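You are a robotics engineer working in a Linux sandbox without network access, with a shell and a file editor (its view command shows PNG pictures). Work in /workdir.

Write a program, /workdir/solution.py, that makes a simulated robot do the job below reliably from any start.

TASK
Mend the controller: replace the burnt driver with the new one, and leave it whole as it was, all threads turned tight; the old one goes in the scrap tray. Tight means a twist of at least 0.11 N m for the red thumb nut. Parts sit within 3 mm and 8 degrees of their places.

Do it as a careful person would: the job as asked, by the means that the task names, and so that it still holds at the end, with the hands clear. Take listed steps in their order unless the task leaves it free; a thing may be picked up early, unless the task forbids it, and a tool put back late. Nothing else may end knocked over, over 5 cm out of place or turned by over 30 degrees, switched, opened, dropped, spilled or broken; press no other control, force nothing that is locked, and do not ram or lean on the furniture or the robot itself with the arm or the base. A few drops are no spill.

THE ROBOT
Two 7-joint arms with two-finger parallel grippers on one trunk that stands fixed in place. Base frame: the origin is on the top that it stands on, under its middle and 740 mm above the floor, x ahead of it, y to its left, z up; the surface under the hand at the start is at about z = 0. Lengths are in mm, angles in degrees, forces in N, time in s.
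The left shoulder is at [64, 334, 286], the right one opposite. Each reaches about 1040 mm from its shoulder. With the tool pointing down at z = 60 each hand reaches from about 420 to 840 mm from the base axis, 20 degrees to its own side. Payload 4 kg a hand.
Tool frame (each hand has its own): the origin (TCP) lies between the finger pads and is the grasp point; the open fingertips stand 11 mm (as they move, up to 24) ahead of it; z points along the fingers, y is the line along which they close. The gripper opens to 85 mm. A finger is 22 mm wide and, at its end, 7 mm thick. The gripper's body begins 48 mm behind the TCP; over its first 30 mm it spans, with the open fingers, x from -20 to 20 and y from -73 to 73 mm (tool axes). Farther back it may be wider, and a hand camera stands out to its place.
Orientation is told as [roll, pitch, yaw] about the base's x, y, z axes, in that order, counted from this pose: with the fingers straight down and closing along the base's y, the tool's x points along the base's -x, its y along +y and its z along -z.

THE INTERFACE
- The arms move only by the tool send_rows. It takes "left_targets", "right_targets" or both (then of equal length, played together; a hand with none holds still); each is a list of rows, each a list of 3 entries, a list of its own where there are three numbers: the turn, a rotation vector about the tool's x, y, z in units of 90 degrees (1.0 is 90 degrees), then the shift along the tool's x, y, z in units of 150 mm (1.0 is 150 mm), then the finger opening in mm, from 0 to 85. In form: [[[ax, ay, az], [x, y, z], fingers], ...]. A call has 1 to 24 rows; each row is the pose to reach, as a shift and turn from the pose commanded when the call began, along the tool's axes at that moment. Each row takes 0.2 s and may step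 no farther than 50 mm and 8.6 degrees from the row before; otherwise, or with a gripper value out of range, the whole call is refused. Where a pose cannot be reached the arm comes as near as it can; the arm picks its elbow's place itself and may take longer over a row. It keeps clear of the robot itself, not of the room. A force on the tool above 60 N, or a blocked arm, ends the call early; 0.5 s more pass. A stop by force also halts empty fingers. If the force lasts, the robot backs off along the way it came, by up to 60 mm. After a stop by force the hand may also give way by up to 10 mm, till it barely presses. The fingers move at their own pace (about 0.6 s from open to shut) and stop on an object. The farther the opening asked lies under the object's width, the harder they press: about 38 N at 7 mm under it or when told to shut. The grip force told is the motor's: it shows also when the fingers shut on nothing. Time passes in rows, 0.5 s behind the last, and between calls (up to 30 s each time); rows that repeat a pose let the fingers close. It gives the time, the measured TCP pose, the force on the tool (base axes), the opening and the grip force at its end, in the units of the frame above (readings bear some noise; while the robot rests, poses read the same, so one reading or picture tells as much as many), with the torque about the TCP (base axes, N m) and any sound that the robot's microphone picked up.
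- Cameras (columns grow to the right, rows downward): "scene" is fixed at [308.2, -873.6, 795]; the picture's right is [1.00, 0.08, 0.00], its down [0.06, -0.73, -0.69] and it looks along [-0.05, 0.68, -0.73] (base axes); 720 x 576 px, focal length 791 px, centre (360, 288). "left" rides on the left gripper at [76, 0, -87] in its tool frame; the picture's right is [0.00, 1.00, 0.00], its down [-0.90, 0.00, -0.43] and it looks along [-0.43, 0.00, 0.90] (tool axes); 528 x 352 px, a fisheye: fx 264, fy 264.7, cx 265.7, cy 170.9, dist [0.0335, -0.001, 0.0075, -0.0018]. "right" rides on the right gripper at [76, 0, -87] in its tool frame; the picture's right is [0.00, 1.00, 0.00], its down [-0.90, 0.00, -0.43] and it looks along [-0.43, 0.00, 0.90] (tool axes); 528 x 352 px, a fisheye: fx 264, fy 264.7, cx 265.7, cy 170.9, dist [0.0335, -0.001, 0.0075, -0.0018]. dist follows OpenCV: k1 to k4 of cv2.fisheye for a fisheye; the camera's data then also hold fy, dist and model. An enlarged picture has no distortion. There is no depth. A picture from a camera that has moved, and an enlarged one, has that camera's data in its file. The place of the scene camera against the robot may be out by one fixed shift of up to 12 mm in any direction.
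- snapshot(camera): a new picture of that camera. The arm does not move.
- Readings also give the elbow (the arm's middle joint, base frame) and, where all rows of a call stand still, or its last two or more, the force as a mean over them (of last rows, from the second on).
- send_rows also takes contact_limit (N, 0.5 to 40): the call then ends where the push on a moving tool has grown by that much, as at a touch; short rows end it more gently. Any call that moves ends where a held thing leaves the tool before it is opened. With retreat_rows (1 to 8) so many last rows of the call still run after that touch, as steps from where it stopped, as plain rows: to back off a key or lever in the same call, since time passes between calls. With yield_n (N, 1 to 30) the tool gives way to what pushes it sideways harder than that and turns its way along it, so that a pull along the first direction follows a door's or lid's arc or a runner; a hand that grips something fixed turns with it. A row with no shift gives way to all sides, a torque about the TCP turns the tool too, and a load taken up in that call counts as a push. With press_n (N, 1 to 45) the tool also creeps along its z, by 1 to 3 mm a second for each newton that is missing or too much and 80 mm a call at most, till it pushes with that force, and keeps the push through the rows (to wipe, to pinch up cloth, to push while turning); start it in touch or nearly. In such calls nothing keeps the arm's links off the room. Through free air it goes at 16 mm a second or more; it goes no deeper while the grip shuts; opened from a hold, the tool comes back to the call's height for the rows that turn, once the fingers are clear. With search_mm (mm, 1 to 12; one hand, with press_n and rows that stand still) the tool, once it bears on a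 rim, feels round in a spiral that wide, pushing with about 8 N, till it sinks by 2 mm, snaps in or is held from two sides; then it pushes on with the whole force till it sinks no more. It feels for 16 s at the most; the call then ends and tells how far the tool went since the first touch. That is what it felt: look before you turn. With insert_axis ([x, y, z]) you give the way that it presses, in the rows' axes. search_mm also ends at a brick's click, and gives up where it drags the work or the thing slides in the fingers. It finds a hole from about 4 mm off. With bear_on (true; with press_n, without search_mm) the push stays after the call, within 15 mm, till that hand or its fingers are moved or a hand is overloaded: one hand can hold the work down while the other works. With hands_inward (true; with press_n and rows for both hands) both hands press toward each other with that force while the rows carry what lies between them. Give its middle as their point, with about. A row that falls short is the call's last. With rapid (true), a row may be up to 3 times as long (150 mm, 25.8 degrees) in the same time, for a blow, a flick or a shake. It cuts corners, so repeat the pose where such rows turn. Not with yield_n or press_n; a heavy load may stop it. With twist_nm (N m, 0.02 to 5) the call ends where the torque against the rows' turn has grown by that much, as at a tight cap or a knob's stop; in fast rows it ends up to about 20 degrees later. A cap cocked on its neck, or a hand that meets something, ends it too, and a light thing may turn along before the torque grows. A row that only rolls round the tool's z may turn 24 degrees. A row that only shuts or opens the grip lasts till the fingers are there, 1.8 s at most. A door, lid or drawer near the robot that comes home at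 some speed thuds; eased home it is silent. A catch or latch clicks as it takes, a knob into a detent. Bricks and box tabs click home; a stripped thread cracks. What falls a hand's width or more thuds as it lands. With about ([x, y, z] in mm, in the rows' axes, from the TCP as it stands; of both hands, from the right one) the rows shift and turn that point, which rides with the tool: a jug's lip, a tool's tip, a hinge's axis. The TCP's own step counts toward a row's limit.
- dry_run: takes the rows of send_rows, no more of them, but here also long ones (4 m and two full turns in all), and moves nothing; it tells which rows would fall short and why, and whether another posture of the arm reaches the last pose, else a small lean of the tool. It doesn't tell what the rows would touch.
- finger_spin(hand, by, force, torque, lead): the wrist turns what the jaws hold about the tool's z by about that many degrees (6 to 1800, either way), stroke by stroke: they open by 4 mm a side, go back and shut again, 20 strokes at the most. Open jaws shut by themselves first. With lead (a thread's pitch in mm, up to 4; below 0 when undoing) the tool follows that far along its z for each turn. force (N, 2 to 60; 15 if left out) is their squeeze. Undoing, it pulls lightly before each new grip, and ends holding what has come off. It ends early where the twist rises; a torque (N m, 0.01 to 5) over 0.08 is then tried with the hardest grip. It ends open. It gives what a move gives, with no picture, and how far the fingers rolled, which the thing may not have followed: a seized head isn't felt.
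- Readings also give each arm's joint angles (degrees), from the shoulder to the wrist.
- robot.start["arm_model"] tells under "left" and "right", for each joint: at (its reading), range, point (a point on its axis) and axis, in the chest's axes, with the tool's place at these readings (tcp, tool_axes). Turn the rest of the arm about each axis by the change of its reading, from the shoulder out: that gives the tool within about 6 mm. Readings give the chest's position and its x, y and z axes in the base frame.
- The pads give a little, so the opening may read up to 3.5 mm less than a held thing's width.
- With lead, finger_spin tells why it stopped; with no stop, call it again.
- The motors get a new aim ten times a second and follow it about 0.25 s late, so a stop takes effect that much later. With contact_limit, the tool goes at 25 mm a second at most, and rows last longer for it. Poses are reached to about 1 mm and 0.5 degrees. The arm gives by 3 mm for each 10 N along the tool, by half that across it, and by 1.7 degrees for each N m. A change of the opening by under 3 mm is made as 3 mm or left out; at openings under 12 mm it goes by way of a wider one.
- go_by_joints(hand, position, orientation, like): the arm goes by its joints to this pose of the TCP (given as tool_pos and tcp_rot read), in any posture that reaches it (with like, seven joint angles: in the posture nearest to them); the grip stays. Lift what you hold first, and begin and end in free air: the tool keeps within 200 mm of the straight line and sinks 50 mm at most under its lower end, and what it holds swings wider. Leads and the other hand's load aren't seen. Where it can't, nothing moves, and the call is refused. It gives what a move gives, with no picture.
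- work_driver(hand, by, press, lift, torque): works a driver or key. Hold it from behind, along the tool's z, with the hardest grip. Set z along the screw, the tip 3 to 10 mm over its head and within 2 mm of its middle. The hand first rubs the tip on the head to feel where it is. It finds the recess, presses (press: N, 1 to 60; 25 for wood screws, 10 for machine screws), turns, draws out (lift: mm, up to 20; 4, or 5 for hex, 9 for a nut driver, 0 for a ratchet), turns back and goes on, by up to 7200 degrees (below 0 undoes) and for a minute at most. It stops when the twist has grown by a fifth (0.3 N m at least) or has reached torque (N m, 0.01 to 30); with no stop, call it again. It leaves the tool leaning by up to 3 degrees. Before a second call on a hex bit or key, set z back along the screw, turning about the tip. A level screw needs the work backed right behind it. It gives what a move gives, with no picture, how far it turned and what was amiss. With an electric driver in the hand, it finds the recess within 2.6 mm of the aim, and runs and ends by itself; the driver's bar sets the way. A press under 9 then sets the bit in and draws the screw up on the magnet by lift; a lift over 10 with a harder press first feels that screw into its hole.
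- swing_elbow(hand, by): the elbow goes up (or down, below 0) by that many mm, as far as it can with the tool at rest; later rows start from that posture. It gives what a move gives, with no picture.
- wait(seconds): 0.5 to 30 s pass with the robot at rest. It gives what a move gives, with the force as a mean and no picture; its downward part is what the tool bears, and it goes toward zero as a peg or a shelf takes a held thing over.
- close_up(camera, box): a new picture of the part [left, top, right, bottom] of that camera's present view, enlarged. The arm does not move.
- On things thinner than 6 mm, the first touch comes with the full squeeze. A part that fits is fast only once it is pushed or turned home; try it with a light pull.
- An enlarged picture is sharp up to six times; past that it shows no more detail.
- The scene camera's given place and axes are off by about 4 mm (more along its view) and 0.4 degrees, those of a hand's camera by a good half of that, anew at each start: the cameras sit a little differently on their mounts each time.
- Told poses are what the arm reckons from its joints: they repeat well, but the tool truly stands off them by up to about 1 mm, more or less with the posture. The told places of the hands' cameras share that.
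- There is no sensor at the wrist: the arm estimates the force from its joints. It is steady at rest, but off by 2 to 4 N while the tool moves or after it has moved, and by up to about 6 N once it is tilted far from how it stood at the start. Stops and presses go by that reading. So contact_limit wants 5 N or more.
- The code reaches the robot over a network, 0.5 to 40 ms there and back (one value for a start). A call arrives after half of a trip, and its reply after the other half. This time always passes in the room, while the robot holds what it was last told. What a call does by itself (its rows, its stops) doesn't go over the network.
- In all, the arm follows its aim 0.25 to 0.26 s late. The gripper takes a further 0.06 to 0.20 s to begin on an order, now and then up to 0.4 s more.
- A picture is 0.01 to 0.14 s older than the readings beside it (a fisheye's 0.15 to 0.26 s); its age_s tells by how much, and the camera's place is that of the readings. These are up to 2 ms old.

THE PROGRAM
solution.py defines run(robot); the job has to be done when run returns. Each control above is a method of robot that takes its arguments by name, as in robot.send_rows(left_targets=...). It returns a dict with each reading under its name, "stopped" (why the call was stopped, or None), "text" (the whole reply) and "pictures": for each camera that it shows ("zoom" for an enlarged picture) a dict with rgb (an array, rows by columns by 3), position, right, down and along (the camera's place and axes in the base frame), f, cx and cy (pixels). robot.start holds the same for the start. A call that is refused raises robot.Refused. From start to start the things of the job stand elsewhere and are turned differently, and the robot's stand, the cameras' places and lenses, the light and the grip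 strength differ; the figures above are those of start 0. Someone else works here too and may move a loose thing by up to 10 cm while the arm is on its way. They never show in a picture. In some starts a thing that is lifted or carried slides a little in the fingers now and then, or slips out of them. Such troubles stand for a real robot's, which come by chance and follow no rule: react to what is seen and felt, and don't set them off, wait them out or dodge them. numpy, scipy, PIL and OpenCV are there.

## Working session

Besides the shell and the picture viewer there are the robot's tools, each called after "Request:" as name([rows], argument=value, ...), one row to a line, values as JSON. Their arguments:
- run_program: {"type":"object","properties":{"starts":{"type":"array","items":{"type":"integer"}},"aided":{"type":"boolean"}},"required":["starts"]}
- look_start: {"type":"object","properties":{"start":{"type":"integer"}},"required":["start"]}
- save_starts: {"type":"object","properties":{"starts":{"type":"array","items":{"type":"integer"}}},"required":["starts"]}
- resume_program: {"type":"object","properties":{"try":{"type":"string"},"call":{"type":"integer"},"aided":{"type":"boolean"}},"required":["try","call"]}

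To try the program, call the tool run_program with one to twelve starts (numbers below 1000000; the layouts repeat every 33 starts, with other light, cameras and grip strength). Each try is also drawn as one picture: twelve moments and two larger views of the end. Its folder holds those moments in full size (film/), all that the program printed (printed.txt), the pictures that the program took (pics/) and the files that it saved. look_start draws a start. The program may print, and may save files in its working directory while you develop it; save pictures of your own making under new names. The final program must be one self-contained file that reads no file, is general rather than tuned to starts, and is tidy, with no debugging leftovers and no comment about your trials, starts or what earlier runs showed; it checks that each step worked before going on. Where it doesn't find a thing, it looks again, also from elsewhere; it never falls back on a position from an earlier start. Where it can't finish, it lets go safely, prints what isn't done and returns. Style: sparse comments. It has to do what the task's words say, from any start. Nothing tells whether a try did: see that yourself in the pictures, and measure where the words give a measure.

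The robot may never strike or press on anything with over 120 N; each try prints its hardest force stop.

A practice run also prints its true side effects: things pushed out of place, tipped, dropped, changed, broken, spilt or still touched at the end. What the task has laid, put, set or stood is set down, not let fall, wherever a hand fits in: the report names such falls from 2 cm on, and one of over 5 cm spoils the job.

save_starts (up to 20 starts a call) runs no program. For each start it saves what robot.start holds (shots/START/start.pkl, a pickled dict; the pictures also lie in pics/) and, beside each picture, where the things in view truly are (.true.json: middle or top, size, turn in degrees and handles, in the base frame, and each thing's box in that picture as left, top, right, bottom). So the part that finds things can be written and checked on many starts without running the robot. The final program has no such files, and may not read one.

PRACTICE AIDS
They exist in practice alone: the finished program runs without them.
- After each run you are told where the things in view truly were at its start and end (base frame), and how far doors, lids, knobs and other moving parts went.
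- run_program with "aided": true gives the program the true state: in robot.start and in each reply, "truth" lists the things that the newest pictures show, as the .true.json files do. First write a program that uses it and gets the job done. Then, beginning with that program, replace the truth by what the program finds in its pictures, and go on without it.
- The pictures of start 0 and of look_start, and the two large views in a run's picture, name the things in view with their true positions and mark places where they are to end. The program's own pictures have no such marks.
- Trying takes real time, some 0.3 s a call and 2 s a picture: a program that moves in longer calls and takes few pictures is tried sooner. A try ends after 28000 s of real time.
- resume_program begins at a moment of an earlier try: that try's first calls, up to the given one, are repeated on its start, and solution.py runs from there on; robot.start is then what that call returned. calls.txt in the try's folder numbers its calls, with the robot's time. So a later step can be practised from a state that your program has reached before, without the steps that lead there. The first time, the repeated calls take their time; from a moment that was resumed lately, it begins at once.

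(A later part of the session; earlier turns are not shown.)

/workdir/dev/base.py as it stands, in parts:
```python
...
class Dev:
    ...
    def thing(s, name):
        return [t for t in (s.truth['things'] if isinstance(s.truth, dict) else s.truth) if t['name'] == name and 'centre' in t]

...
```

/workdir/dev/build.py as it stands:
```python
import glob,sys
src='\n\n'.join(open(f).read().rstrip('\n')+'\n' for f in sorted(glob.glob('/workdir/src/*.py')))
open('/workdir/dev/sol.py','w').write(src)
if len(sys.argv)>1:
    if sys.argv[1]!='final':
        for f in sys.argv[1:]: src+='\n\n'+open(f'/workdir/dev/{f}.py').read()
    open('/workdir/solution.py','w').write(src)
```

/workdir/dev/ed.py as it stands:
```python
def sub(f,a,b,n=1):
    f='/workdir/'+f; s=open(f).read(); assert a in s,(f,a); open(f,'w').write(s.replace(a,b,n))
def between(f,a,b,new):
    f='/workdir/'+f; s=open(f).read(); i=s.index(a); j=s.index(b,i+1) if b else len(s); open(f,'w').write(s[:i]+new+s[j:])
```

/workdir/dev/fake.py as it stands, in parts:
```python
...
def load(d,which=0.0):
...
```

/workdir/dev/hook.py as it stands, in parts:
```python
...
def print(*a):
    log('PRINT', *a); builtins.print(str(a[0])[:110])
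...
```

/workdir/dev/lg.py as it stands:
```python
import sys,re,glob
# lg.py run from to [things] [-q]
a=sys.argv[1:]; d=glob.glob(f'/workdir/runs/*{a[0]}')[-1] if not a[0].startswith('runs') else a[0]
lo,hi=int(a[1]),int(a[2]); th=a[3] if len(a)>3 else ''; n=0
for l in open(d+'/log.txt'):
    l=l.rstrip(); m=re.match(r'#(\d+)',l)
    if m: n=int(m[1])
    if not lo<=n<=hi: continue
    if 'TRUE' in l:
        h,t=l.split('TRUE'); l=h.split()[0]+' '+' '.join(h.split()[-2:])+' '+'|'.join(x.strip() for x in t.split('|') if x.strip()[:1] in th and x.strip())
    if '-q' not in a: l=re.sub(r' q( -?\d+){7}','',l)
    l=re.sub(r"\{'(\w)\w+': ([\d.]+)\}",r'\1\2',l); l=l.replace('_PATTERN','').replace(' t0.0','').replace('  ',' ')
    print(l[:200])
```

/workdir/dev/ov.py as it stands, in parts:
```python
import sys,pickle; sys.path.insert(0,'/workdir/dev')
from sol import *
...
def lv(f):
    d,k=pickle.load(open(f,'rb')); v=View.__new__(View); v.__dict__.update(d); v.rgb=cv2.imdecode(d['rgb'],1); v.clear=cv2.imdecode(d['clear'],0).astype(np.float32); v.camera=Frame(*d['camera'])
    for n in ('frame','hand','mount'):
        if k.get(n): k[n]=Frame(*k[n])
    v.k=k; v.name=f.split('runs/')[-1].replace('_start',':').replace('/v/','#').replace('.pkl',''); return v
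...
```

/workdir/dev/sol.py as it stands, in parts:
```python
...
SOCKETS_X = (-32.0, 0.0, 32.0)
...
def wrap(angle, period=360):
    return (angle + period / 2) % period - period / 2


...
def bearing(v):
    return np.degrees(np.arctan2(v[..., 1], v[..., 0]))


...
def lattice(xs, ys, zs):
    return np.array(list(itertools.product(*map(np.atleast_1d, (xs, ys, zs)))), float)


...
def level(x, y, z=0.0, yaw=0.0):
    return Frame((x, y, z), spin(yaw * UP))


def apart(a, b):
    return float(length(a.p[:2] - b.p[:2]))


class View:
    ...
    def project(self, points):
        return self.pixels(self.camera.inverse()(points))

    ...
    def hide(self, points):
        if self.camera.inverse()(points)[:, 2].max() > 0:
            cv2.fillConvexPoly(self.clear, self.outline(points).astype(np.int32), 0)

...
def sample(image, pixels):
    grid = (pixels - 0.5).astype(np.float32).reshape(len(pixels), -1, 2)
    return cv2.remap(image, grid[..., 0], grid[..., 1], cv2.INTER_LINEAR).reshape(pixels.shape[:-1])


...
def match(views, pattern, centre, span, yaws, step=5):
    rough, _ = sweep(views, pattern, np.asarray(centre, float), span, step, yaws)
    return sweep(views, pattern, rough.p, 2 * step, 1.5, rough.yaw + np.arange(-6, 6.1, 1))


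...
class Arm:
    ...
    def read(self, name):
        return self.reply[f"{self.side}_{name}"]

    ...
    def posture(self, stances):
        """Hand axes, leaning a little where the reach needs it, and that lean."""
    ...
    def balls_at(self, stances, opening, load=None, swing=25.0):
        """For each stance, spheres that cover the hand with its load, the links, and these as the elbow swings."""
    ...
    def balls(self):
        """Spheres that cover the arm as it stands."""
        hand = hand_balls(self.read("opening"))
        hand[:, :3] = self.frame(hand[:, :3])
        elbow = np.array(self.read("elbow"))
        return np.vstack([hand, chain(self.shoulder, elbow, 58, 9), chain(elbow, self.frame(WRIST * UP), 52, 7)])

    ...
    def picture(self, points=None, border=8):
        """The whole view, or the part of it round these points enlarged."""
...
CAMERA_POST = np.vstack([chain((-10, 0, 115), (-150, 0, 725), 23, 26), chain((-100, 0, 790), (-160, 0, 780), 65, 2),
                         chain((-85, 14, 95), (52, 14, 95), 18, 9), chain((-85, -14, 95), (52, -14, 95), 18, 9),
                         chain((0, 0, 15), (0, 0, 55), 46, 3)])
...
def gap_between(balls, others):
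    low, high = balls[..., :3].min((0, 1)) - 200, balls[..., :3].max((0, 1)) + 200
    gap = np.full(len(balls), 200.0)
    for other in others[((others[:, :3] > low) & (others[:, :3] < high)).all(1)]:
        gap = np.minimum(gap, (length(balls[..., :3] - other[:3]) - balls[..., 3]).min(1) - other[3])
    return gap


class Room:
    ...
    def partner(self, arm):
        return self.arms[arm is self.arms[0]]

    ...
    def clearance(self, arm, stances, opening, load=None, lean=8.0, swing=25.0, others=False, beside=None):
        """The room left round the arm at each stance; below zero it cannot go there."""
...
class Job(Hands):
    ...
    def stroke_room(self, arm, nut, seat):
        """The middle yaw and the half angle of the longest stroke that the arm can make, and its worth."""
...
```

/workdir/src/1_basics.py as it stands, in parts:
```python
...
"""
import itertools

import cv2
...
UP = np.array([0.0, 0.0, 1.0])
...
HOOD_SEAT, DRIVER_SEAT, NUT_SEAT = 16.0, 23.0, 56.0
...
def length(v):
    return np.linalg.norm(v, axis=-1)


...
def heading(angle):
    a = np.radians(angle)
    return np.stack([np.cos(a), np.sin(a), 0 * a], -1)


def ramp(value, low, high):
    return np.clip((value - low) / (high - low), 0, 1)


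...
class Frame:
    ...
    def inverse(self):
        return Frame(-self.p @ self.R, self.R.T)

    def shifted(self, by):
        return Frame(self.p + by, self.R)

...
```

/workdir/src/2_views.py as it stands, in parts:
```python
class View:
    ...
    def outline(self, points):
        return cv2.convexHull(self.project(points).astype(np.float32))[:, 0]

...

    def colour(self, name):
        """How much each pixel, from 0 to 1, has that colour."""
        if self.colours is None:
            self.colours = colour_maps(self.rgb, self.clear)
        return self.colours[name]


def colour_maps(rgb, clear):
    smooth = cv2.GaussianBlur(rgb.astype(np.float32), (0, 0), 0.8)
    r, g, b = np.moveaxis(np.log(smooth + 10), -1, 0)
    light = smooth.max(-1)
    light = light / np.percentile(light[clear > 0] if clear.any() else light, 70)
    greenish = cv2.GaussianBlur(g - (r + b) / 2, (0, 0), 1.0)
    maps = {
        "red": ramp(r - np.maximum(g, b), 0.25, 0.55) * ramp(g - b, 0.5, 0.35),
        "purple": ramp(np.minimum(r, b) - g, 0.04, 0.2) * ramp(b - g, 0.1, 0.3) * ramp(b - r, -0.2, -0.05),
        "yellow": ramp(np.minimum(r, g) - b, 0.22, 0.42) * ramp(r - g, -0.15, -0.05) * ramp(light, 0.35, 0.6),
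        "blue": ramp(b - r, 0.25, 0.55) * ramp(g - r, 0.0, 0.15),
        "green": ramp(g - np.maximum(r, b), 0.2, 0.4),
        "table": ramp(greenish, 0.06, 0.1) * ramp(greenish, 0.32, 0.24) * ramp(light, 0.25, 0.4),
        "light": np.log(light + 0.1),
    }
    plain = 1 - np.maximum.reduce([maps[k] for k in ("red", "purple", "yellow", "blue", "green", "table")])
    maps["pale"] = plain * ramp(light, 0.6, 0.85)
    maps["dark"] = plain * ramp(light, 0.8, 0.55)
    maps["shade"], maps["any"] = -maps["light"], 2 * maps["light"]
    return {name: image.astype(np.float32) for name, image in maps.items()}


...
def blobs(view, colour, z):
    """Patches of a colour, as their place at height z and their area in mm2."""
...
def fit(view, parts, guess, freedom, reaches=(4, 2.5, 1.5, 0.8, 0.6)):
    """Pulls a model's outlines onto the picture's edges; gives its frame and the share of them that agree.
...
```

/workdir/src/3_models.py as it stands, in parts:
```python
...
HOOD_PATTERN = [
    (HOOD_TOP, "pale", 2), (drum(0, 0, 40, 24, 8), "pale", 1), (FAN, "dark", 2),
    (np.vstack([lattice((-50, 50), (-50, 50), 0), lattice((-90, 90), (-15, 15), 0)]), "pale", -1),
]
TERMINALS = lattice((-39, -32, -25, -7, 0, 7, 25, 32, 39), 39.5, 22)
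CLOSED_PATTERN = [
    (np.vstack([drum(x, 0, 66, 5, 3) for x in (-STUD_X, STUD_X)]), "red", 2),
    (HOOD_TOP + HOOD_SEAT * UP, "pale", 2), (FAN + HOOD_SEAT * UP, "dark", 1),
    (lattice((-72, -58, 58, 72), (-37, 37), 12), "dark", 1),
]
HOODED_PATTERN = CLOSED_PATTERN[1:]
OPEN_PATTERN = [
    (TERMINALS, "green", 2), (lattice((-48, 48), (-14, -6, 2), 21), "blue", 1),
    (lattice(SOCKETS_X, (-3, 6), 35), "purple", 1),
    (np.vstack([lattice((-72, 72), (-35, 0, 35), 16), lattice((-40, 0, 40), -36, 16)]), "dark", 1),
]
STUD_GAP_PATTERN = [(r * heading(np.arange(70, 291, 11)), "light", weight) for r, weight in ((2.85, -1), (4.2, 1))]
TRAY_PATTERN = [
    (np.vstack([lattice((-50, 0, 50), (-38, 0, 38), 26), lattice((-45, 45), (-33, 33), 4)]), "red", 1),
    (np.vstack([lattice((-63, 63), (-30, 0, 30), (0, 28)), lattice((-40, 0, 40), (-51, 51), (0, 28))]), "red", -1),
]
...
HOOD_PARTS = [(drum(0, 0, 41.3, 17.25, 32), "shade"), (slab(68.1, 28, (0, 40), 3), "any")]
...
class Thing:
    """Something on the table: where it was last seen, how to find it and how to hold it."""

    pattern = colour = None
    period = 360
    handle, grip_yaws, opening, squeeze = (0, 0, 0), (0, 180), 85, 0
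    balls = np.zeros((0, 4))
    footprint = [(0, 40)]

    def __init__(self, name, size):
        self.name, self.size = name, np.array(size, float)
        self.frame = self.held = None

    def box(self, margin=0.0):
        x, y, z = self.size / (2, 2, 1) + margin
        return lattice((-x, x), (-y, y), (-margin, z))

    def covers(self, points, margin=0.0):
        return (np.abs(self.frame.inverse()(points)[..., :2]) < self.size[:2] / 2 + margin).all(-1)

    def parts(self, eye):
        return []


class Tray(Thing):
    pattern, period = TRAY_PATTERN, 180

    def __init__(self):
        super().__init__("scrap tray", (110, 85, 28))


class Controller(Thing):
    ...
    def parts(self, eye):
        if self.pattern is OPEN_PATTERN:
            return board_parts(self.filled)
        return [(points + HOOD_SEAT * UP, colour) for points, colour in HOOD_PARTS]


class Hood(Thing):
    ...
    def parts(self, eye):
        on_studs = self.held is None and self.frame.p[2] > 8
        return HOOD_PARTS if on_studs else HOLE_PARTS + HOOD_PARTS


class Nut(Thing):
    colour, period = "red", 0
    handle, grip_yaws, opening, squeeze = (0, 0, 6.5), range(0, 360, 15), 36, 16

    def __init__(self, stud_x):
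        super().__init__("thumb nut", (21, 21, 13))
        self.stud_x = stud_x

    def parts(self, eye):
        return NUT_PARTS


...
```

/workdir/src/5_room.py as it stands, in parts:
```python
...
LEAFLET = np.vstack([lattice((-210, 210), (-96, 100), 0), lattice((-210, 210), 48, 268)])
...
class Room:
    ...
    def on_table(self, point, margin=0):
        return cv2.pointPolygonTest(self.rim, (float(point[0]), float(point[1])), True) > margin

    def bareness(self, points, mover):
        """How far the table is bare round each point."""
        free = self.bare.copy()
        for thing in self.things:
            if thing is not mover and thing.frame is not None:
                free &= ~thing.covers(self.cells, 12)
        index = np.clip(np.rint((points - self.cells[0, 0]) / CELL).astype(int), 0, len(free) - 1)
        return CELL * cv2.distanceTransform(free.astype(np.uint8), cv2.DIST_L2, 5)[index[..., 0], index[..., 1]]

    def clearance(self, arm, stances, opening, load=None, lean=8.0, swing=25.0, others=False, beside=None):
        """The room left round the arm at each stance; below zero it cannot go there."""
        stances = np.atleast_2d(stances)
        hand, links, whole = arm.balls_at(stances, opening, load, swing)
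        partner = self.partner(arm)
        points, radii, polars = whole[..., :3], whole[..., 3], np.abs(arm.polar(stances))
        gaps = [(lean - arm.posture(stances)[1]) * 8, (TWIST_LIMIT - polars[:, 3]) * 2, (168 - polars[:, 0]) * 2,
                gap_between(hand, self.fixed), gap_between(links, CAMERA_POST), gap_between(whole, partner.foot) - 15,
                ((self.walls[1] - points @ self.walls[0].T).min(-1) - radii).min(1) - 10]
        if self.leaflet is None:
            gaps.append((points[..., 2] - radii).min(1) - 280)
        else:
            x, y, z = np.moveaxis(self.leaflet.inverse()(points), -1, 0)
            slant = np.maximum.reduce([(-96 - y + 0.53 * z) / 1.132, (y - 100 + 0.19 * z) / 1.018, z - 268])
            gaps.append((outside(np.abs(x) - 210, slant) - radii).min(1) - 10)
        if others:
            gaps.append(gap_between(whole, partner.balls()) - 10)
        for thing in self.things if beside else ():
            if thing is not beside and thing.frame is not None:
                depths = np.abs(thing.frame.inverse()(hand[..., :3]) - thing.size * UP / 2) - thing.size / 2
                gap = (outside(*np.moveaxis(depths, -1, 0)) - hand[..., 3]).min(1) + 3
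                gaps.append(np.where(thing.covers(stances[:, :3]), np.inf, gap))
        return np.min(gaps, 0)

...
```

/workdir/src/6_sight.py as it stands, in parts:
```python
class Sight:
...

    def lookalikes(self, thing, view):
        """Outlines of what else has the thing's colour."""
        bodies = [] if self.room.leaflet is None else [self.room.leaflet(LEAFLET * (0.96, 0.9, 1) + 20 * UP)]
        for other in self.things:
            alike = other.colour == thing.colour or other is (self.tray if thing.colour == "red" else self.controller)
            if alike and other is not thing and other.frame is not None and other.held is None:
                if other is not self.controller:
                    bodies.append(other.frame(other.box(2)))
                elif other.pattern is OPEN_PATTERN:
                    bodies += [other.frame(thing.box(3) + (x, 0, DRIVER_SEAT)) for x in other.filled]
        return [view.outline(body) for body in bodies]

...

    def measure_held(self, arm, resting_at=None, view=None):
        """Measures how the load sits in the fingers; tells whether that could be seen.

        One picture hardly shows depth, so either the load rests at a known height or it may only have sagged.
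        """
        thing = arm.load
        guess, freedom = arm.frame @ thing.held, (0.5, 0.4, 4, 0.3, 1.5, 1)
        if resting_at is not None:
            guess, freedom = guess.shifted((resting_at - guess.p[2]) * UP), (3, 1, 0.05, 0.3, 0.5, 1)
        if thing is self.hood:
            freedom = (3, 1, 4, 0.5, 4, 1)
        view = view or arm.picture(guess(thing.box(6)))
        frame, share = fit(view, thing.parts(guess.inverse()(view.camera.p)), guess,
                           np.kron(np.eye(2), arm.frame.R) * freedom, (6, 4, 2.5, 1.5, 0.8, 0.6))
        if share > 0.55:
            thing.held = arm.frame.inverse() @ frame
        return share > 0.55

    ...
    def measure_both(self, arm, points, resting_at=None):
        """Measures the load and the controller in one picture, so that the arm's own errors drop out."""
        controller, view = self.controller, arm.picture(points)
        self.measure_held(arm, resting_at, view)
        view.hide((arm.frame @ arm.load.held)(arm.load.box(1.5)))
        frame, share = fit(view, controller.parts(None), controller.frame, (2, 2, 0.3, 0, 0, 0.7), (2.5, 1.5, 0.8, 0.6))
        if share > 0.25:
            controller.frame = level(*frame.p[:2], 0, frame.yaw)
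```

View /workdir/pics/m.jpg

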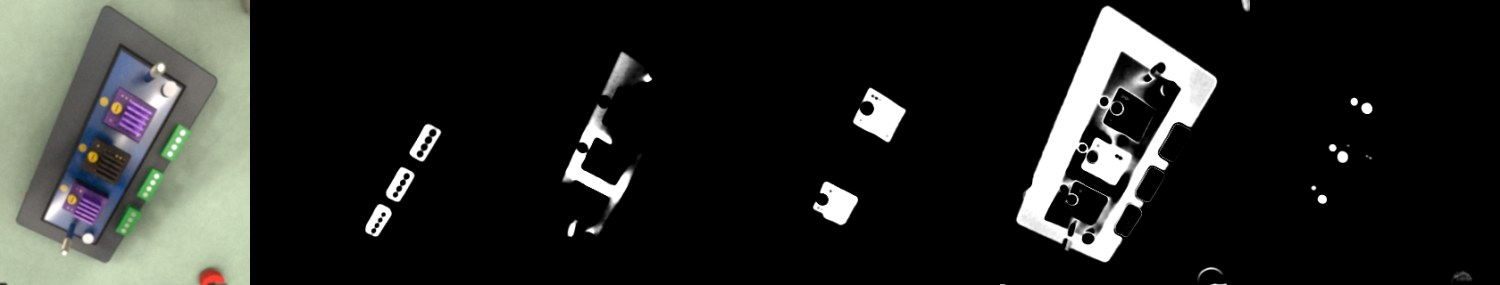

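```bash
cd /workdir && python3 - <<'EOF'
import sys; sys.path.insert(0,'/workdir/dev')
from ed import *
sub('src/3_models.py','TERMINALS = lattice((-39, -32, -25, -7, 0, 7, 25, 32, 39), 39.5, 22)','TERMINALS = lattice((-39, -32, -25, -7, 0, 7, 25, 32, 39), (33, 39), 24)')
between('src/3_models.py','OPEN_PATTERN = [','STUD_GAP','''OPEN_PATTERN = [
    (TERMINALS, "green", 1), (TERMINALS * (1, -1, 1), "green", -1),
    (lattice(SOCKETS_X, (-1, 7), 36), "purple", 1), (lattice((-66, 66), 0, 36), "purple", -1),
    (np.vstack([lattice((-70, 70), (-33, 0, 33), 16), lattice((-40, 0, 40), -34, 16)]), "dark", 1),
    (np.vstack([lattice((-92, 92), (-30, 30), 8), lattice((-60, 0, 60), (-56, 56), 8)]), "dark", -1),
]
''')
EOF
python3 dev/build.py; cd dev; cat > t17.py <<'EOF'
from ov import *
import collections
R=collections.defaultdict(list)
fs=sorted(glob.glob('/workdir/runs/02[134]_*/v/*wide.pkl')+glob.glob('/workdir/runs/02[134]_*/v/*scene.pkl'))
for f in fs[int(sys.argv[1])::2]:
    v=lv(f); T={t['name']:t for t in v.truth or []}; F=lambda t:level(*t['centre'][:2],0,t['yaw']); jobs=[]
    c=T.get('plotter controller'); h=T.get('fan hood')
    if c:
        on=h and h['centre'][2]>30; nuts=sum(t['name']=='red thumb nut' and 60<t['centre'][2]<65 for t in v.truth)
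        if not on: jobs.append(('open',OPEN_PATTERN,F(c)))
        elif h['centre'][2]<38: jobs.append(('closed',CLOSED_PATTERN,F(c)) if nuts==2 else ('hooded',HOODED_PATTERN,F(c)))
    if h and h['centre'][2]<22: jobs.append(('hood',HOOD_PATTERN,F(h)))
    if 'scrap tray' in T and 'centre' in T['scrap tray']: jobs.append(('tray',TRAY_PATTERN,F(T['scrap tray'])))
    for n,P,t in jobs:
        vis=sample(v.clear,v.project(t(np.vstack([p[0] for p in P])))).mean()
        g,s=match([v],P,t.p+(40,30,0),200,range(0,360 if n=='open' else 180,8)); e=apart(g,t)+abs(wrap(g.yaw-t.yaw,360 if n=='open' else 180))
        cl=v.clear.copy(); v.hide(t(lattice((-80,80),(-45,45),(0,60)))); s2=match([v],P,t.p,300,range(0,180,12),6)[1]; v.clear=cl
        R[n].append((vis,s,e,s2,v.name[:13]))
pickle.dump(dict(R),open(f'/tmp/r{sys.argv[1]}.pkl','wb'))
EOF
time (python3 t17.py 0 & python3 t17.py 1; wait); cat > t17b.py <<'EOF'
import pickle,numpy as np
a,b=[pickle.load(open(f'/tmp/r{i}.pkl','rb')) for i in (0,1)]
for n in a:
    R=a[n]+b[n]; G=sorted([r for r in R if r[0]>.9],key=lambda r:r[1]); print(n,len(G),'median %.2f'%G[len(G)//2][1],'low',[f'{r[1]:.2f} e{r[2]:.0f} {r[4]}' for r in G[:4]],'bad',[f'{r[1]:.2f} v{r[0]:.1f} e{r[2]:.0f} {r[4]}' for r in R if r[2]>25 and r[1]>.4][:6],'false',[f'{r[3]:.2f} {r[4]}' for r in sorted(R,key=lambda r:-r[3])[:3]])
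EOF
python3 t17b.py
```

```text
closed 81 median 0.79 low ['0.53 e4 023:19#0009_w', '0.54 e2 021:2#0011_wi', '0.55 e5 024:31#0003_w', '0.57 e5 024:31#0012_w'] bad ['0.40 v0.4 e29 023:14#0004_w'] false ['0.46 024:24#0004_w', '0.40 024:30#0011_w', '0.37 021:8#0005_sc']
hooded 53 median 0.75 low ['0.59 e6 023:10#0046_s', '0.60 e176 023:9#0094_sc', '0.61 e4 023:10#0087_s', '0.63 e328 021:0#0089_sc'] bad ['0.66 v0.8 e284 021:5#0087_sc', '0.55 v0.3 e290 023:11#0046_s', '0.56 v0.3 e249 023:17#0090_s', '0.60 v1.0 e176 023:9#0094_sc', '0.60 v0.5 e174 024:23#0104_s', '0.70 v1.0 e193 024:24#0048_s'] false ['0.77 023:18#0046_s', '0.74 021:3#0049_sc', '0.73 024:30#0292_s']
tray 153 median 0.79 low ['0.56 e5 021:7#0134_sc', '0.62 e20 023:18#0124_s', '0.62 e18 023:18#0119_s', '0.63 e19 023:18#0046_s'] bad ['0.45 v0.5 e95 021:7#0016_wi', '0.40 v0.7 e50 023:21#0098_s', '0.50 v0.5 e108 023:9#0094_sc', '0.40 v0.5 e108 023:9#0132_sc', '0.55 v0.6 e96 024:22#0121_s', '0.48 v0.6 e108 024:29#0105_s'] false ['0.38 024:28#0005_s', '0.38 024:28#0048_s', '0.38 024:28#0103_s']
open 92 median 0.82 low ['0.66 e17 021:3#0124_sc', '0.67 e8 024:23#0138_s', '0.67 e14 021:0#0129_sc', '0.71 e17 024:3#0119_sc'] bad ['0.43 v0.0 e285 023:13#0124_w', '0.42 v0.0 e361 023:16#0141_w', '0.44 v0.3 e127 024:25#0122_w', '0.47 v0.4 e152 024:28#0122_w', '0.41 v0.2 e144 023:17#0121_w'] false ['0.46 023:12#0163_s', '0.44 024:26#0112_w', '0.44 024:3#0138_sc']
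hood 36 median 0.85 low ['0.39 e10 023:13#0114_w', '0.45 e9 021:2#0134_sc', '0.45 e9 021:2#0137_sc', '0.46 e9 021:2#0120_sc'] bad ['0.52 v0.1 e282 021:4#0135_wi', '0.51 v0.1 e284 021:4#0138_wi', '0.52 v0.1 e198 023:11#0120_s', '0.49 v0.1 e198 023:11#0137_s', '0.67 v0.1 e256 023:12#0115_w', '0.64 v0.1 e298 023:12#0144_w'] false ['0.78 023:15#0124_s', '0.75 023:15#0123_w', '0.72 023:11#0136_w']
real	0m32.733s
user	0m50.571s
sys	0m4.071s
```

```bash
cd /workdir && python3 - <<'EOF'
import glob,re
for f in sorted(glob.glob('/workdir/runs/02[134]_*/log.txt')):
    L=open(f).read().split('\n'); out=[]; last=None
    for i,l in enumerate(L):
        if 'grasp/fingers' in l: last=None
        m=re.match(r'\s+HELD (.*) True (\S+) (\S+) (\S+) (\S+) (\S+).*?(tt\d+)?$',l)
        if m:
            z=float(m[4])
            if last and z-last>1.5: out.append(f'{m[1]} +{z-last:.1f} {m[7]}')
            last=z if last is None else 0
    if out: print(f.split('/')[-2],out)
EOF
python3 dev/lg.py 017_start25 102 105 H | cut -c1-170; python3 dev/lg.py 023_start13 168 186 HC | cut -c1-140
```

```text
021_start2 ['new driver +1.7 tt0']
023_start18 ['new driver +2.9 tt0']
023_start9 ['hood +3.5 tt0']
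024_start3 ['new driver +3.0 tt0']
#102 t257.7 lift/rise r8 c30 p 252.2 196.8 81.8 r 0.0 -0.3 -133.9 F -1.0 0.6 -1.0 Tz -0.11 o55.9 g20.5
#103 snapshot scene H 252 196 61 y-134 t0
#104 t260.1 travel/follow r14 p 277.9 114.3 129.3 r -0.3 0.2 -141.1 F -0.6 2.2 -0.3 Tz -0.1 o50.5 g0.0 STOP stopped in row 5 (right hand): the held thing left the tool; t
PRINT take off the hood: the hood slipped out
===== find the burnt driver
#105 t261.7 travel/follow r4 p 219.7 165.2 130.1 r 0.0 -0.3 -134.9 F -1.8 1.2 0.6 Tz -0.02 o85.3 g0.0
#168 close_up right C 264 233 33 y-81 t0|H 43 162 20 y-60 t0
  match HOOD 40.5 162.0 0.0 y-59.0 0.91
  MEASURE hood True 42.9 162.3 0.0 y-59.8 share 0.96
#169 t341.5 fetch/go_down_to r1 p 42.9 162.6 68.8 r -0.2 0.1 -59.5 F 0.9 1.6 -1.7 Tz -0.16 o78.5 g0.1
#170 t343.4 fetch/go_down_to r7 c9 p 43.1 161.9 41.2 r -0.3 0.0 -59.5 F 0.7 -0.3 -0.4 Tz -0.09 o78.5 g0.0
#171 t345.1 grasp/fingers r1 p 42.8 161.7 42.6 r 0.2 0.2 -59.5 F 1.6 1.0 -1.4 Tz -0.11 o56.2 g41.3
#172 close_up right C 264 233 33 y-81 t0|H 43 162 20 y-60 t0
  HELD hood True 0.3 -0.0 22.2 0.2 0.4 share 0.89 err -0.6 0.1 -0.2 tt0
#173 t347.7 travel/follow r9 p 161.7 169.1 129.7 r 0.0 -0.2 -74.8 F 0.4 0.6 -2.3 Tz -0.22 o56.2 g41.7
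#174 close_up right C 264 233 33 y-81 t0|H 162 169 107 y-75 t0
  match OPEN 265.0 237.5 0.0 y-79.8 0.98
  MEASURE controller True 262.4 239.0 0.0 y-80.2 share 0.94
#175 t349.5 travel/follow r5 p 262.8 238.7 118.6 r 0.0 0.4 -79.8 F 0.5 0.7 -1.3 Tz -0.2 o56.2 g41.5
#176 close_up right C 264 233 33 y-81 t0|H 263 239 96 y-80 t0
  HELD hood True 0.3 -0.0 22.2 0.1 0.1 share 0.90 err -0.2 -0.4 0.2 tt0
#177 t350.3 put_on_hood/lower r1 p 262.5 238.5 114.8 r -0.1 0.4 -79.8 F -0.2 0.9 -2.3 Tz -0.22 o56.2 g41.9
#178 t352.4 put_on_hood/lower r8 c7 p 262.7 238.4 75.9 r -0.1 0.3 -79.8 F -0.9 0.5 -2.4 Tz -0.12 o56.2 g41.6
  lower short -0.3
#179 close_up right C 264 233 33 y-81 t0|H 262 239 53 y-80 t0
  HELD hood True 0.3 -0.0 22.2 0.2 0.1 share 0.89 err 0.1 0.4 1.0 tt0
#180 t353.3 put_on_hood/lower r1 p 262.6 238.5 76.0 r -0.1 0.4 -79.8 F -0.9 0.8 -2.1 Tz -0.12 o56.2 g41.7
#181 t355.0 put_on_hood/lower r14 c8 p 262.7 239.0 73.8 r -0.1 0.3 -79.8 F -1.1 0.2 -0.7 Tz -0.14 o56.2 g41.1 STOP stopped in row 6 (right h
  lower short 15.6
#182 t355.7 attempt/put_on_hood r1 p 262.6 238.3 75.9 r -0.1 0.4 -79.8 F 0.2 1.2 -2.9 Tz -0.22 o56.2 g41.8
#183 close_up right C 264 233 33 y-81 t0|H 262 239 53 y-80 t0
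  HELD hood True 0.3 -0.0 22.1 0.2 0.2 share 0.89 err -0.3 0.7 1.0 tt0
#184 t356.6 put_on_hood/lower r1 p 262.4 238.4 75.7 r 0.3 0.0 -80.3 F 0.1 1.9 -2.8 Tz -0.15 o56.2 g41.4
#185 t358.1 put_on_hood/lower r14 c8 p 262.3 239.2 73.6 r 0.3 0.1 -80.3 F 0.6 -0.4 -0.8 Tz -0.14 o56.2 g41.9 STOP stopped in row 5 (right ha
  lower short 15.5
#186 t358.8 attempt/put_on_hood r1 p 261.8 238.5 75.3 r 0.3 0.0 -80.3 F -0.5 0.2 -3.7 Tz -0.26 o56.2 g41.2
```

```bash
cd /workdir/dev && cat > t18.py <<'EOF'
from fake import *
for d in ('024_start1','024_start32'):
    j=load(d); r=j.room
    for nut in j.nuts:
        for arm in j.arms:
            p=nut.frame.p; tw=bearing(p-arm.shoulder)+180; S=np.array([(*p[:2],62.5,tw+t,0) for t in range(-150,151,20)])
            if arm.posture(S)[1].min()>3: print(d,p,arm.side,'lean',arm.posture(S)[1].min()); continue
            hand,links,whole=arm.balls_at(S,29)
            print(d,p,arm.side,j.stroke_room(arm,nut,nut.frame)); print(' all ',r.clearance(arm,S,29,lean=2.5).round()); print(' hand',gap_between(hand,r.fixed).round()); print(' post',gap_between(links,CAMERA_POST).round()); print(' foot',gap_between(whole[:,hand.shape[1]:],r.partner(arm).foot).round())
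EOF
python3 t18.py; python3 mp.py 024_start1 024_start32
```

```text
024_start1 [  83.12 -214.29   56.  ] left (np.float64(92.41892900940294), 0, -inf)
 all  [ -6.  -9. -15. -14. -26. -40. -48. -56. -42. -35. -19. -15. -14.  -5. -12. -24.]
 hand [  9.   6.  -0.   1. -11. -25. -33. -41. -27. -20.  -4.  -0.   1.  10.   3.  -9.]
 post [105. 105. 105. 105. 105. 105. 105. 105. 105. 105. 105. 105. 105. 105. 105. 105.]
 foot [33. 33. 33. 33. 33. 33. 33. 33. 33. 33. 33. 33. 33. 33. 33. 33.]
024_start1 [  83.12 -214.29   56.  ] right lean 18.12013827547156
024_start1 [  92.88 -102.71   56.  ] left (np.float64(91.82926137545536), 67.5, np.float64(40.375))
 all  [20. 20. 20. 20. 20. 20. 20. 20. 20. 20. 20. 20. 20. 20. 20. 20.]
 hand [28. 25. 40. 36. 33. 36. 44. 53. 53. 53. 54. 44. 36. 33. 36. 44.]
 post [105. 105. 105. 105. 105. 105. 105. 105. 105. 105. 105. 105. 105. 105. 105. 105.]
 foot [200. 200. 200. 200. 200. 200. 200. 200. 200. 200. 200. 200. 200. 200. 200. 200.]
024_start1 [  92.88 -102.71   56.  ] right (np.float64(259.24020140509714), 67.5, np.float64(40.375))
 all  [20. 20. 20. 20. 20. 20. 20. 20. 20. 20. 20. 20. 20. 20. 20. 20.]
 hand [52. 54. 50. 41. 34. 33. 38. 47. 46. 39. 25. 28. 41. 34. 33. 38.]
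 post [117. 117. 117. 117. 117. 117. 117. 117. 117. 117. 117. 117. 117. 117. 117. 117.]
 foot [200. 200. 200. 200. 200. 200. 200. 200. 200. 200. 200. 200. 200. 200. 200. 200.]
024_start32 [105.28 124.85  56.  ] left (np.float64(99.97799390164592), 67.5, np.float64(25.003799692001355))
 all  [3. 3. 3. 3. 3. 3. 3. 3. 3. 3. 3. 3. 3. 3. 3. 3.]
 hand [54. 50. 53. 62. 48. 46. 45. 56. 63. 54. 50. 53. 62. 71. 64. 64.]
 post [135. 135. 135. 135. 135. 135. 135. 135. 135. 135. 135. 135. 135. 135. 135. 135.]
 foot [200. 200. 200. 200. 200. 200. 200. 200. 200. 200. 200. 200. 200. 200. 200. 200.]
024_start32 [105.28 124.85  56.  ] right (np.float64(261.80429223869413), 67.5, np.float64(40.375))
 all  [20. 20. 20. 20. 20. 20. 20. 20. 20. 20. 20. 20. 20. 20. 20. 20.]
 hand [65. 56. 53. 56. 65. 74. 67. 64. 51. 52. 56. 53. 56. 65. 50. 49.]
 post [117. 117. 117. 117. 117. 117. 117. 117. 117. 117. 117. 117. 117. 117. 117. 117.]
 foot [200. 200. 200. 200. 200. 200. 200. 200. 200. 200. 200. 200. 200. 200. 200. 200.]
024_start32 [124.72 235.15  56.  ] left lean 18.726512123280642
024_start32 [124.72 235.15  56.  ] right (np.float64(263.45774794451336), 0, -inf)
 all  [-29. -30. -20.  -4. -15. -19. -15. -33. -45. -55. -57. -45. -35. -16. -19. -15.]
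 hand [-14. -15.  -5.  11.   0.  -4.  -0. -18. -30. -40. -42. -30. -20.  -1.  -4.  -0.]
 post [121. 121. 121. 121. 121. 121. 121. 121. 121. 121. 121. 121. 121. 121. 121. 121.]
 foot [30. 30. 30. 30. 30. 30. 30. 30. 30. 30. 30. 30. 30. 30. 30. 30.]
```

View /workdir/pics/m.jpg

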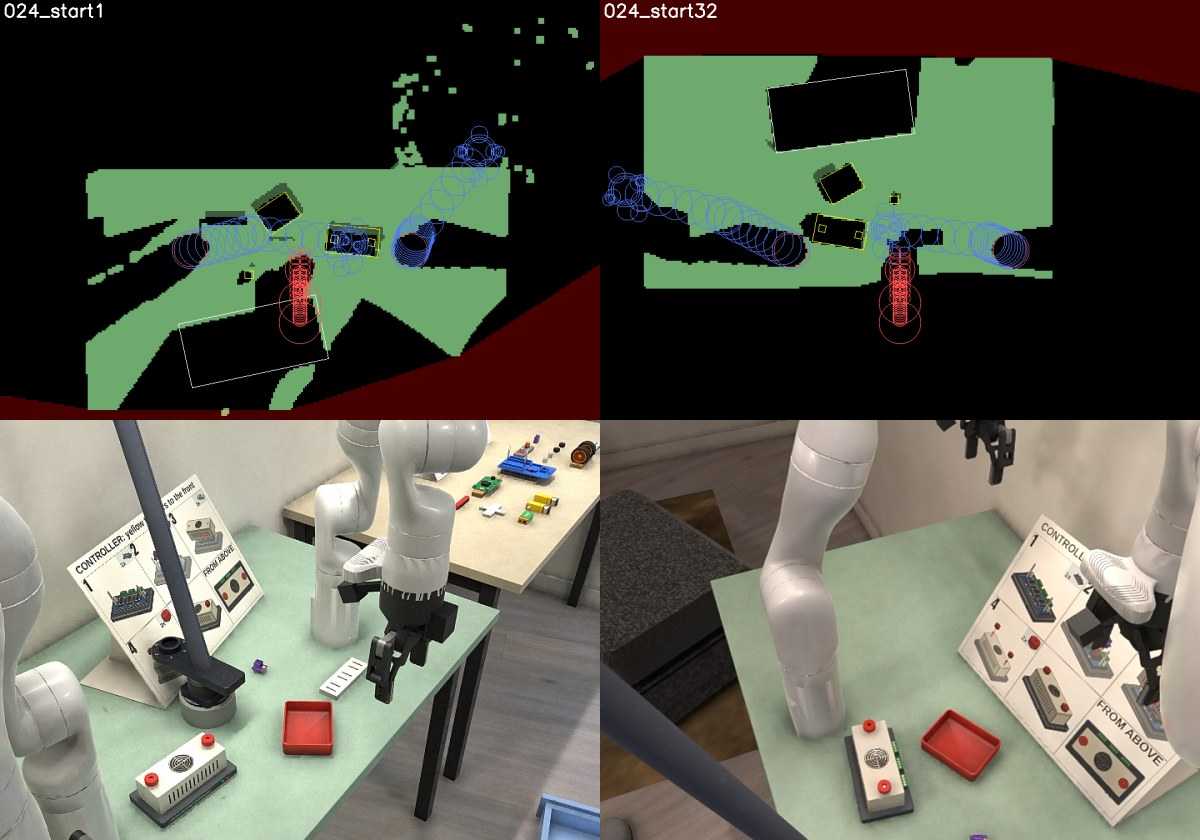

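```bash
cd /workdir && git status 2>/dev/null | head -1; mkdir -p bak && cp -r src bak/src_ctx4a && git mv 2>/dev/null; mv src/8_job.py src/9_job.py && cat > /tmp/e3.py <<'EOF'
import sys; sys.path.insert(0,'/workdir/dev')
from ed import *
sub('src/1_basics.py','import itertools\n','import copy\nimport itertools\n')
sub('src/2_views.py','''    def colour(self, name):''','''    def without(self, bodies):
        view = copy.copy(self)
        view.clear = self.clear.copy()
        for body in bodies:
            view.hide(body)
        return view

    def colour(self, name):''')
sub('src/2_views.py','maps["dark"] = plain * ramp(light, 0.8, 0.55)','maps["dark"] = plain * ramp(light, 0.8, 0.55) * clear')
open('/workdir/src/2_views.py','a').write('''

def best_fit(view, thing, guesses, *options, enough=0.93):
    """Fits a thing from one guess after another; gives the best frame and its share."""
    best = (None, 0.0)
    for guess in guesses:
        result = fit(view, thing.parts(guess.inverse()(view.camera.p)), guess, *options)
        best = max(best, result, key=lambda one: one[1])
        if best[1] > enough:
            break
    return best


def round_about(frame, distance):
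    return [frame] + [frame.shifted(distance * heading(angle)) for angle in range(0, 360, 60)]
''')
sub('src/5_room.py','''            gaps.append(gap_between(whole, partner.balls()) - 10)''','''            # The robot keeps its arms apart by itself, so a near miss counts for little.
            gap = gap_between(whole, partner.balls()) - 10
            gaps.append(np.maximum(gap, gap / 8))''')
sub('src/5_room.py','''        free = self.bare.copy()
''','''        free = self.bare.copy() if mover.held else self.table | mover.covers(self.cells, 25)
''')
sub('src/3_models.py','''        self.frame = self.held = None
''','''        self.frame = self.held = None
        self.astray, self.decoys = False, []

    @property
    def fitted(self):
        """Whether it sits on the controller."""
        return self.frame is not None and self.held is None and not self.astray and self.frame.p[2] > 8
''')
sub('src/3_models.py','''        on_studs = self.held is None and self.frame.p[2] > 8
        return HOOD_PARTS if on_studs else''','''        return HOOD_PARTS if self.fitted else''')
between('src/6_sight.py','    def lookalikes(','    def measure_held(','''    def lookalikes(self, thing):
        """What else might be taken for the thing, as convex bodies."""
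        bodies = [frame(thing.box(5)) for frame in thing.decoys]
        if self.room.leaflet and thing.pattern is not CLOSED_PATTERN:
            bodies.append(self.room.leaflet(LEAFLET * (0.96, 0.9, 1) + 20 * UP))
        for other in self.things:
            if thing.colour and other.colour == thing.colour and other is not thing and other.frame and not other.held:
                bodies.append(other.frame(other.box(2)))
        if isinstance(thing, Driver) and self.controller.pattern is OPEN_PATTERN:
            bodies += [self.controller.frame(thing.box(3) + (x, 0, DRIVER_SEAT)) for x in self.controller.filled]
        return bodies

    def spot(self, thing, views, span, least=0.5):
        """The thing's rough frame within span of its last place, or None."""
        last, others = thing.frame or level(150, 0), self.lookalikes(thing)
        if thing.pattern:
            turn = thing.period / 2 if span > 40 else 16
            views = [view.without(others) for view in views]
            found, score = match(views, thing.pattern, last.p, span, last.yaw + np.arange(-turn, turn + 1, 8))
            if thing.pattern is not OPEN_PATTERN:
                found = level(*found.p, last.yaw + wrap(found.yaw - last.yaw, 180))
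            return found if score > least else None
        places = []
        for view in views:
            for place, area in blobs(view, thing.colour, last.p[2] + 0.62 * thing.size[2]):
                pixel = tuple(view.project(place))
                if 130 < area < 900 and all(cv2.pointPolygonTest(view.outline(b), pixel, False) < 0 for b in others):
                    if length(place[:2] - last.p[:2]) < span and self.room.on_table(place):
                        places.append(level(*place[:2], last.p[2], last.yaw))
            if places:
                return min(places, key=lambda frame: apart(frame, last))
        return None

    def measure(self, thing, arm, doubt=15, either_way=False):
        """Measures a thing that stands near its last place; tells whether it does."""
        view = arm.picture(thing.frame(thing.box() * (1, 1, 0.9) + np.sign(thing.box()) * (doubt, doubt, 0)))
        if arm.load:
            view.hide((arm.frame @ arm.load.held)(arm.load.box(2)))
        guesses = [thing.frame]
        if rough := self.spot(thing, [view], 40, least=0.2):
            turned = [rough @ level(0, 0, 0, turn) for turn in range(0, 360, 20)]
            guesses += turned if isinstance(thing, Driver) else round_about(rough, 4)
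        if either_way:
            guesses += [guess @ level(0, 0, 0, 180) for guess in guesses]
        freedom = (5, 5, 1.5, 0.3, 0.3, 10) if thing.pattern else (5, 5, 0.05, 0, 0, 10)
        frame, share = best_fit(view, thing, guesses, freedom)
        if share > thing.likeness:
            thing.frame = level(*frame.p[:2], thing.frame.p[2], frame.yaw if thing.period else thing.frame.yaw)
        return share > thing.likeness

''')
between('src/6_sight.py','        frame, share = fit(view, controller.parts(None)','        if share > 0.25','''        frame, share = best_fit(view, controller, round_about(controller.frame, 4),
                                (2, 2, 0.3, 0, 0, 0.7), (2.5, 1.5, 0.8, 0.6), enough=0.6)
''')
sub('src/3_models.py','    period = 360\n','    period, likeness = 360, 0.6\n')
sub('src/3_models.py','    colour, period = "red", 0\n','    colour, period, likeness = "red", 0, 0.8\n')
sub('src/3_models.py','    pattern, period = TRAY_PATTERN, 180','    pattern, colour, period = TRAY_PATTERN, "red", 180')
EOF
python3 /tmp/e3.py; grep -h 'MEASURE' runs/02[134]_*/log.txt | grep -v nothing | awk '{k=$2; s=$NF; if ($0 ~ /True/) print k, s}' | sort -k1,1 -k2,2n | awk '{n[$1]++; if (n[$1]<=14) a[$1]=a[$1]" "$2} END {for (k in n) print k, n[k], a[k]}'; python3 dev/lg.py 023_start13 308 318 N | cut -c1-150
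```

```text
new 60  0.58 0.69 0.84 0.85 0.87 0.89 0.90 0.91 0.92 0.92 0.93 0.93 0.93 0.93
thumb 665  0.61 0.66 0.66 0.66 0.69 0.70 0.77 0.80 0.87 0.97 0.98 0.99 0.99 0.99
controller 179  0.55 0.59 0.61 0.63 0.64 0.68 0.69 0.71 0.72 0.72 0.74 0.74 0.75 0.75
hood 62  0.56 0.57 0.61 0.63 0.66 0.68 0.68 0.71 0.74 0.76 0.77 0.79 0.81 0.82
burnt 8  0.89 0.95 0.96 0.97 0.97 0.97 0.98 0.98
#308 t543.1 screw_on/rise r2 p 268.8 176.5 119.0 r -0.1 -0.1 -135.4 F 1.0 -0.1 -1.5 Tz -0.12 o35.6 g0.0
===== tighten the first thumb nut
  stroke right 0.0 0.0 6.5 330.6 0.0 67.5
  grip thumb nut right 0.0 0.0 6.5 270.0 0.0 True
#309 t545.3 travel/follow r7 p 150.0 180.2 62.9 r -0.2 0.0 -130.1 F 0.8 1.3 -1.5 Tz -0.12 o35.6 g0.0
#310 close_up right N 151 191 7 y56 t1|N 268 176 63 y-10 t0
  spot thumb nut 151.7 182.2 0.0 y-40.0
  MEASURE thumb nut True 151.6 181.9 0.0 y-40.0 share 0.66
#311 t546.1 fetch/go_down_to r1 p 151.5 181.5 41.6 r -0.1 -0.2 -130.1 F 0.2 0.0 0.3 Tz -0.03 o35.6 g0.0
#312 t547.4 fetch/go_down_to r4 c9 p 151.9 182.1 26.6 r -0.1 -0.1 -130.1 F 0.3 0.6 -0.9 Tz -0.09 o35.6 g0.0
#313 t548.3 grasp/fingers r1 p 151.9 181.8 26.3 r -0.2 -0.1 -130.1 F 0.4 0.1 -0.8 Tz -0.08 o15.5 g0.1
#314 t549.2 grasp/fingers r1 p 151.9 181.8 26.3 r -0.2 -0.1 -130.1 F 0.4 0.1 -0.8 Tz -0.09 o35.6 g0.1
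#315 t550.1 grasp/rise r2 p 151.7 181.5 62.8 r -0.2 0.0 -130.1 F -0.4 0.6 -2.7 Tz -0.23 o35.6 g0.0
PRINT tighten the first thumb nut: the fingers missed the thumb nut
  stroke right 0.0 0.0 6.5 330.6 0.0 67.5
  grip thumb nut right 0.0 0.0 6.5 270.0 0.0 True
#316 t551.1 move/travel r1 p 151.6 181.5 62.2 r -0.2 -0.1 -130.1 F -0.2 0.5 -2.5 Tz -0.25 o35.6 g0.0
#317 close_up right N 154 262 7 y77 t0|N 268 176 63 y-10 t0
  spot thumb nut None
  MEASURE thumb nut False 151.6 181.9 0.0 y-40.0 share 0.00
#318 t552.7 find_again/travel r4 p 151.5 181.9 170.4 r -0.2 -0.1 -130.1 F 0.3 0.3 -1.6 Tz -0.25 o35.6 g0.1
```

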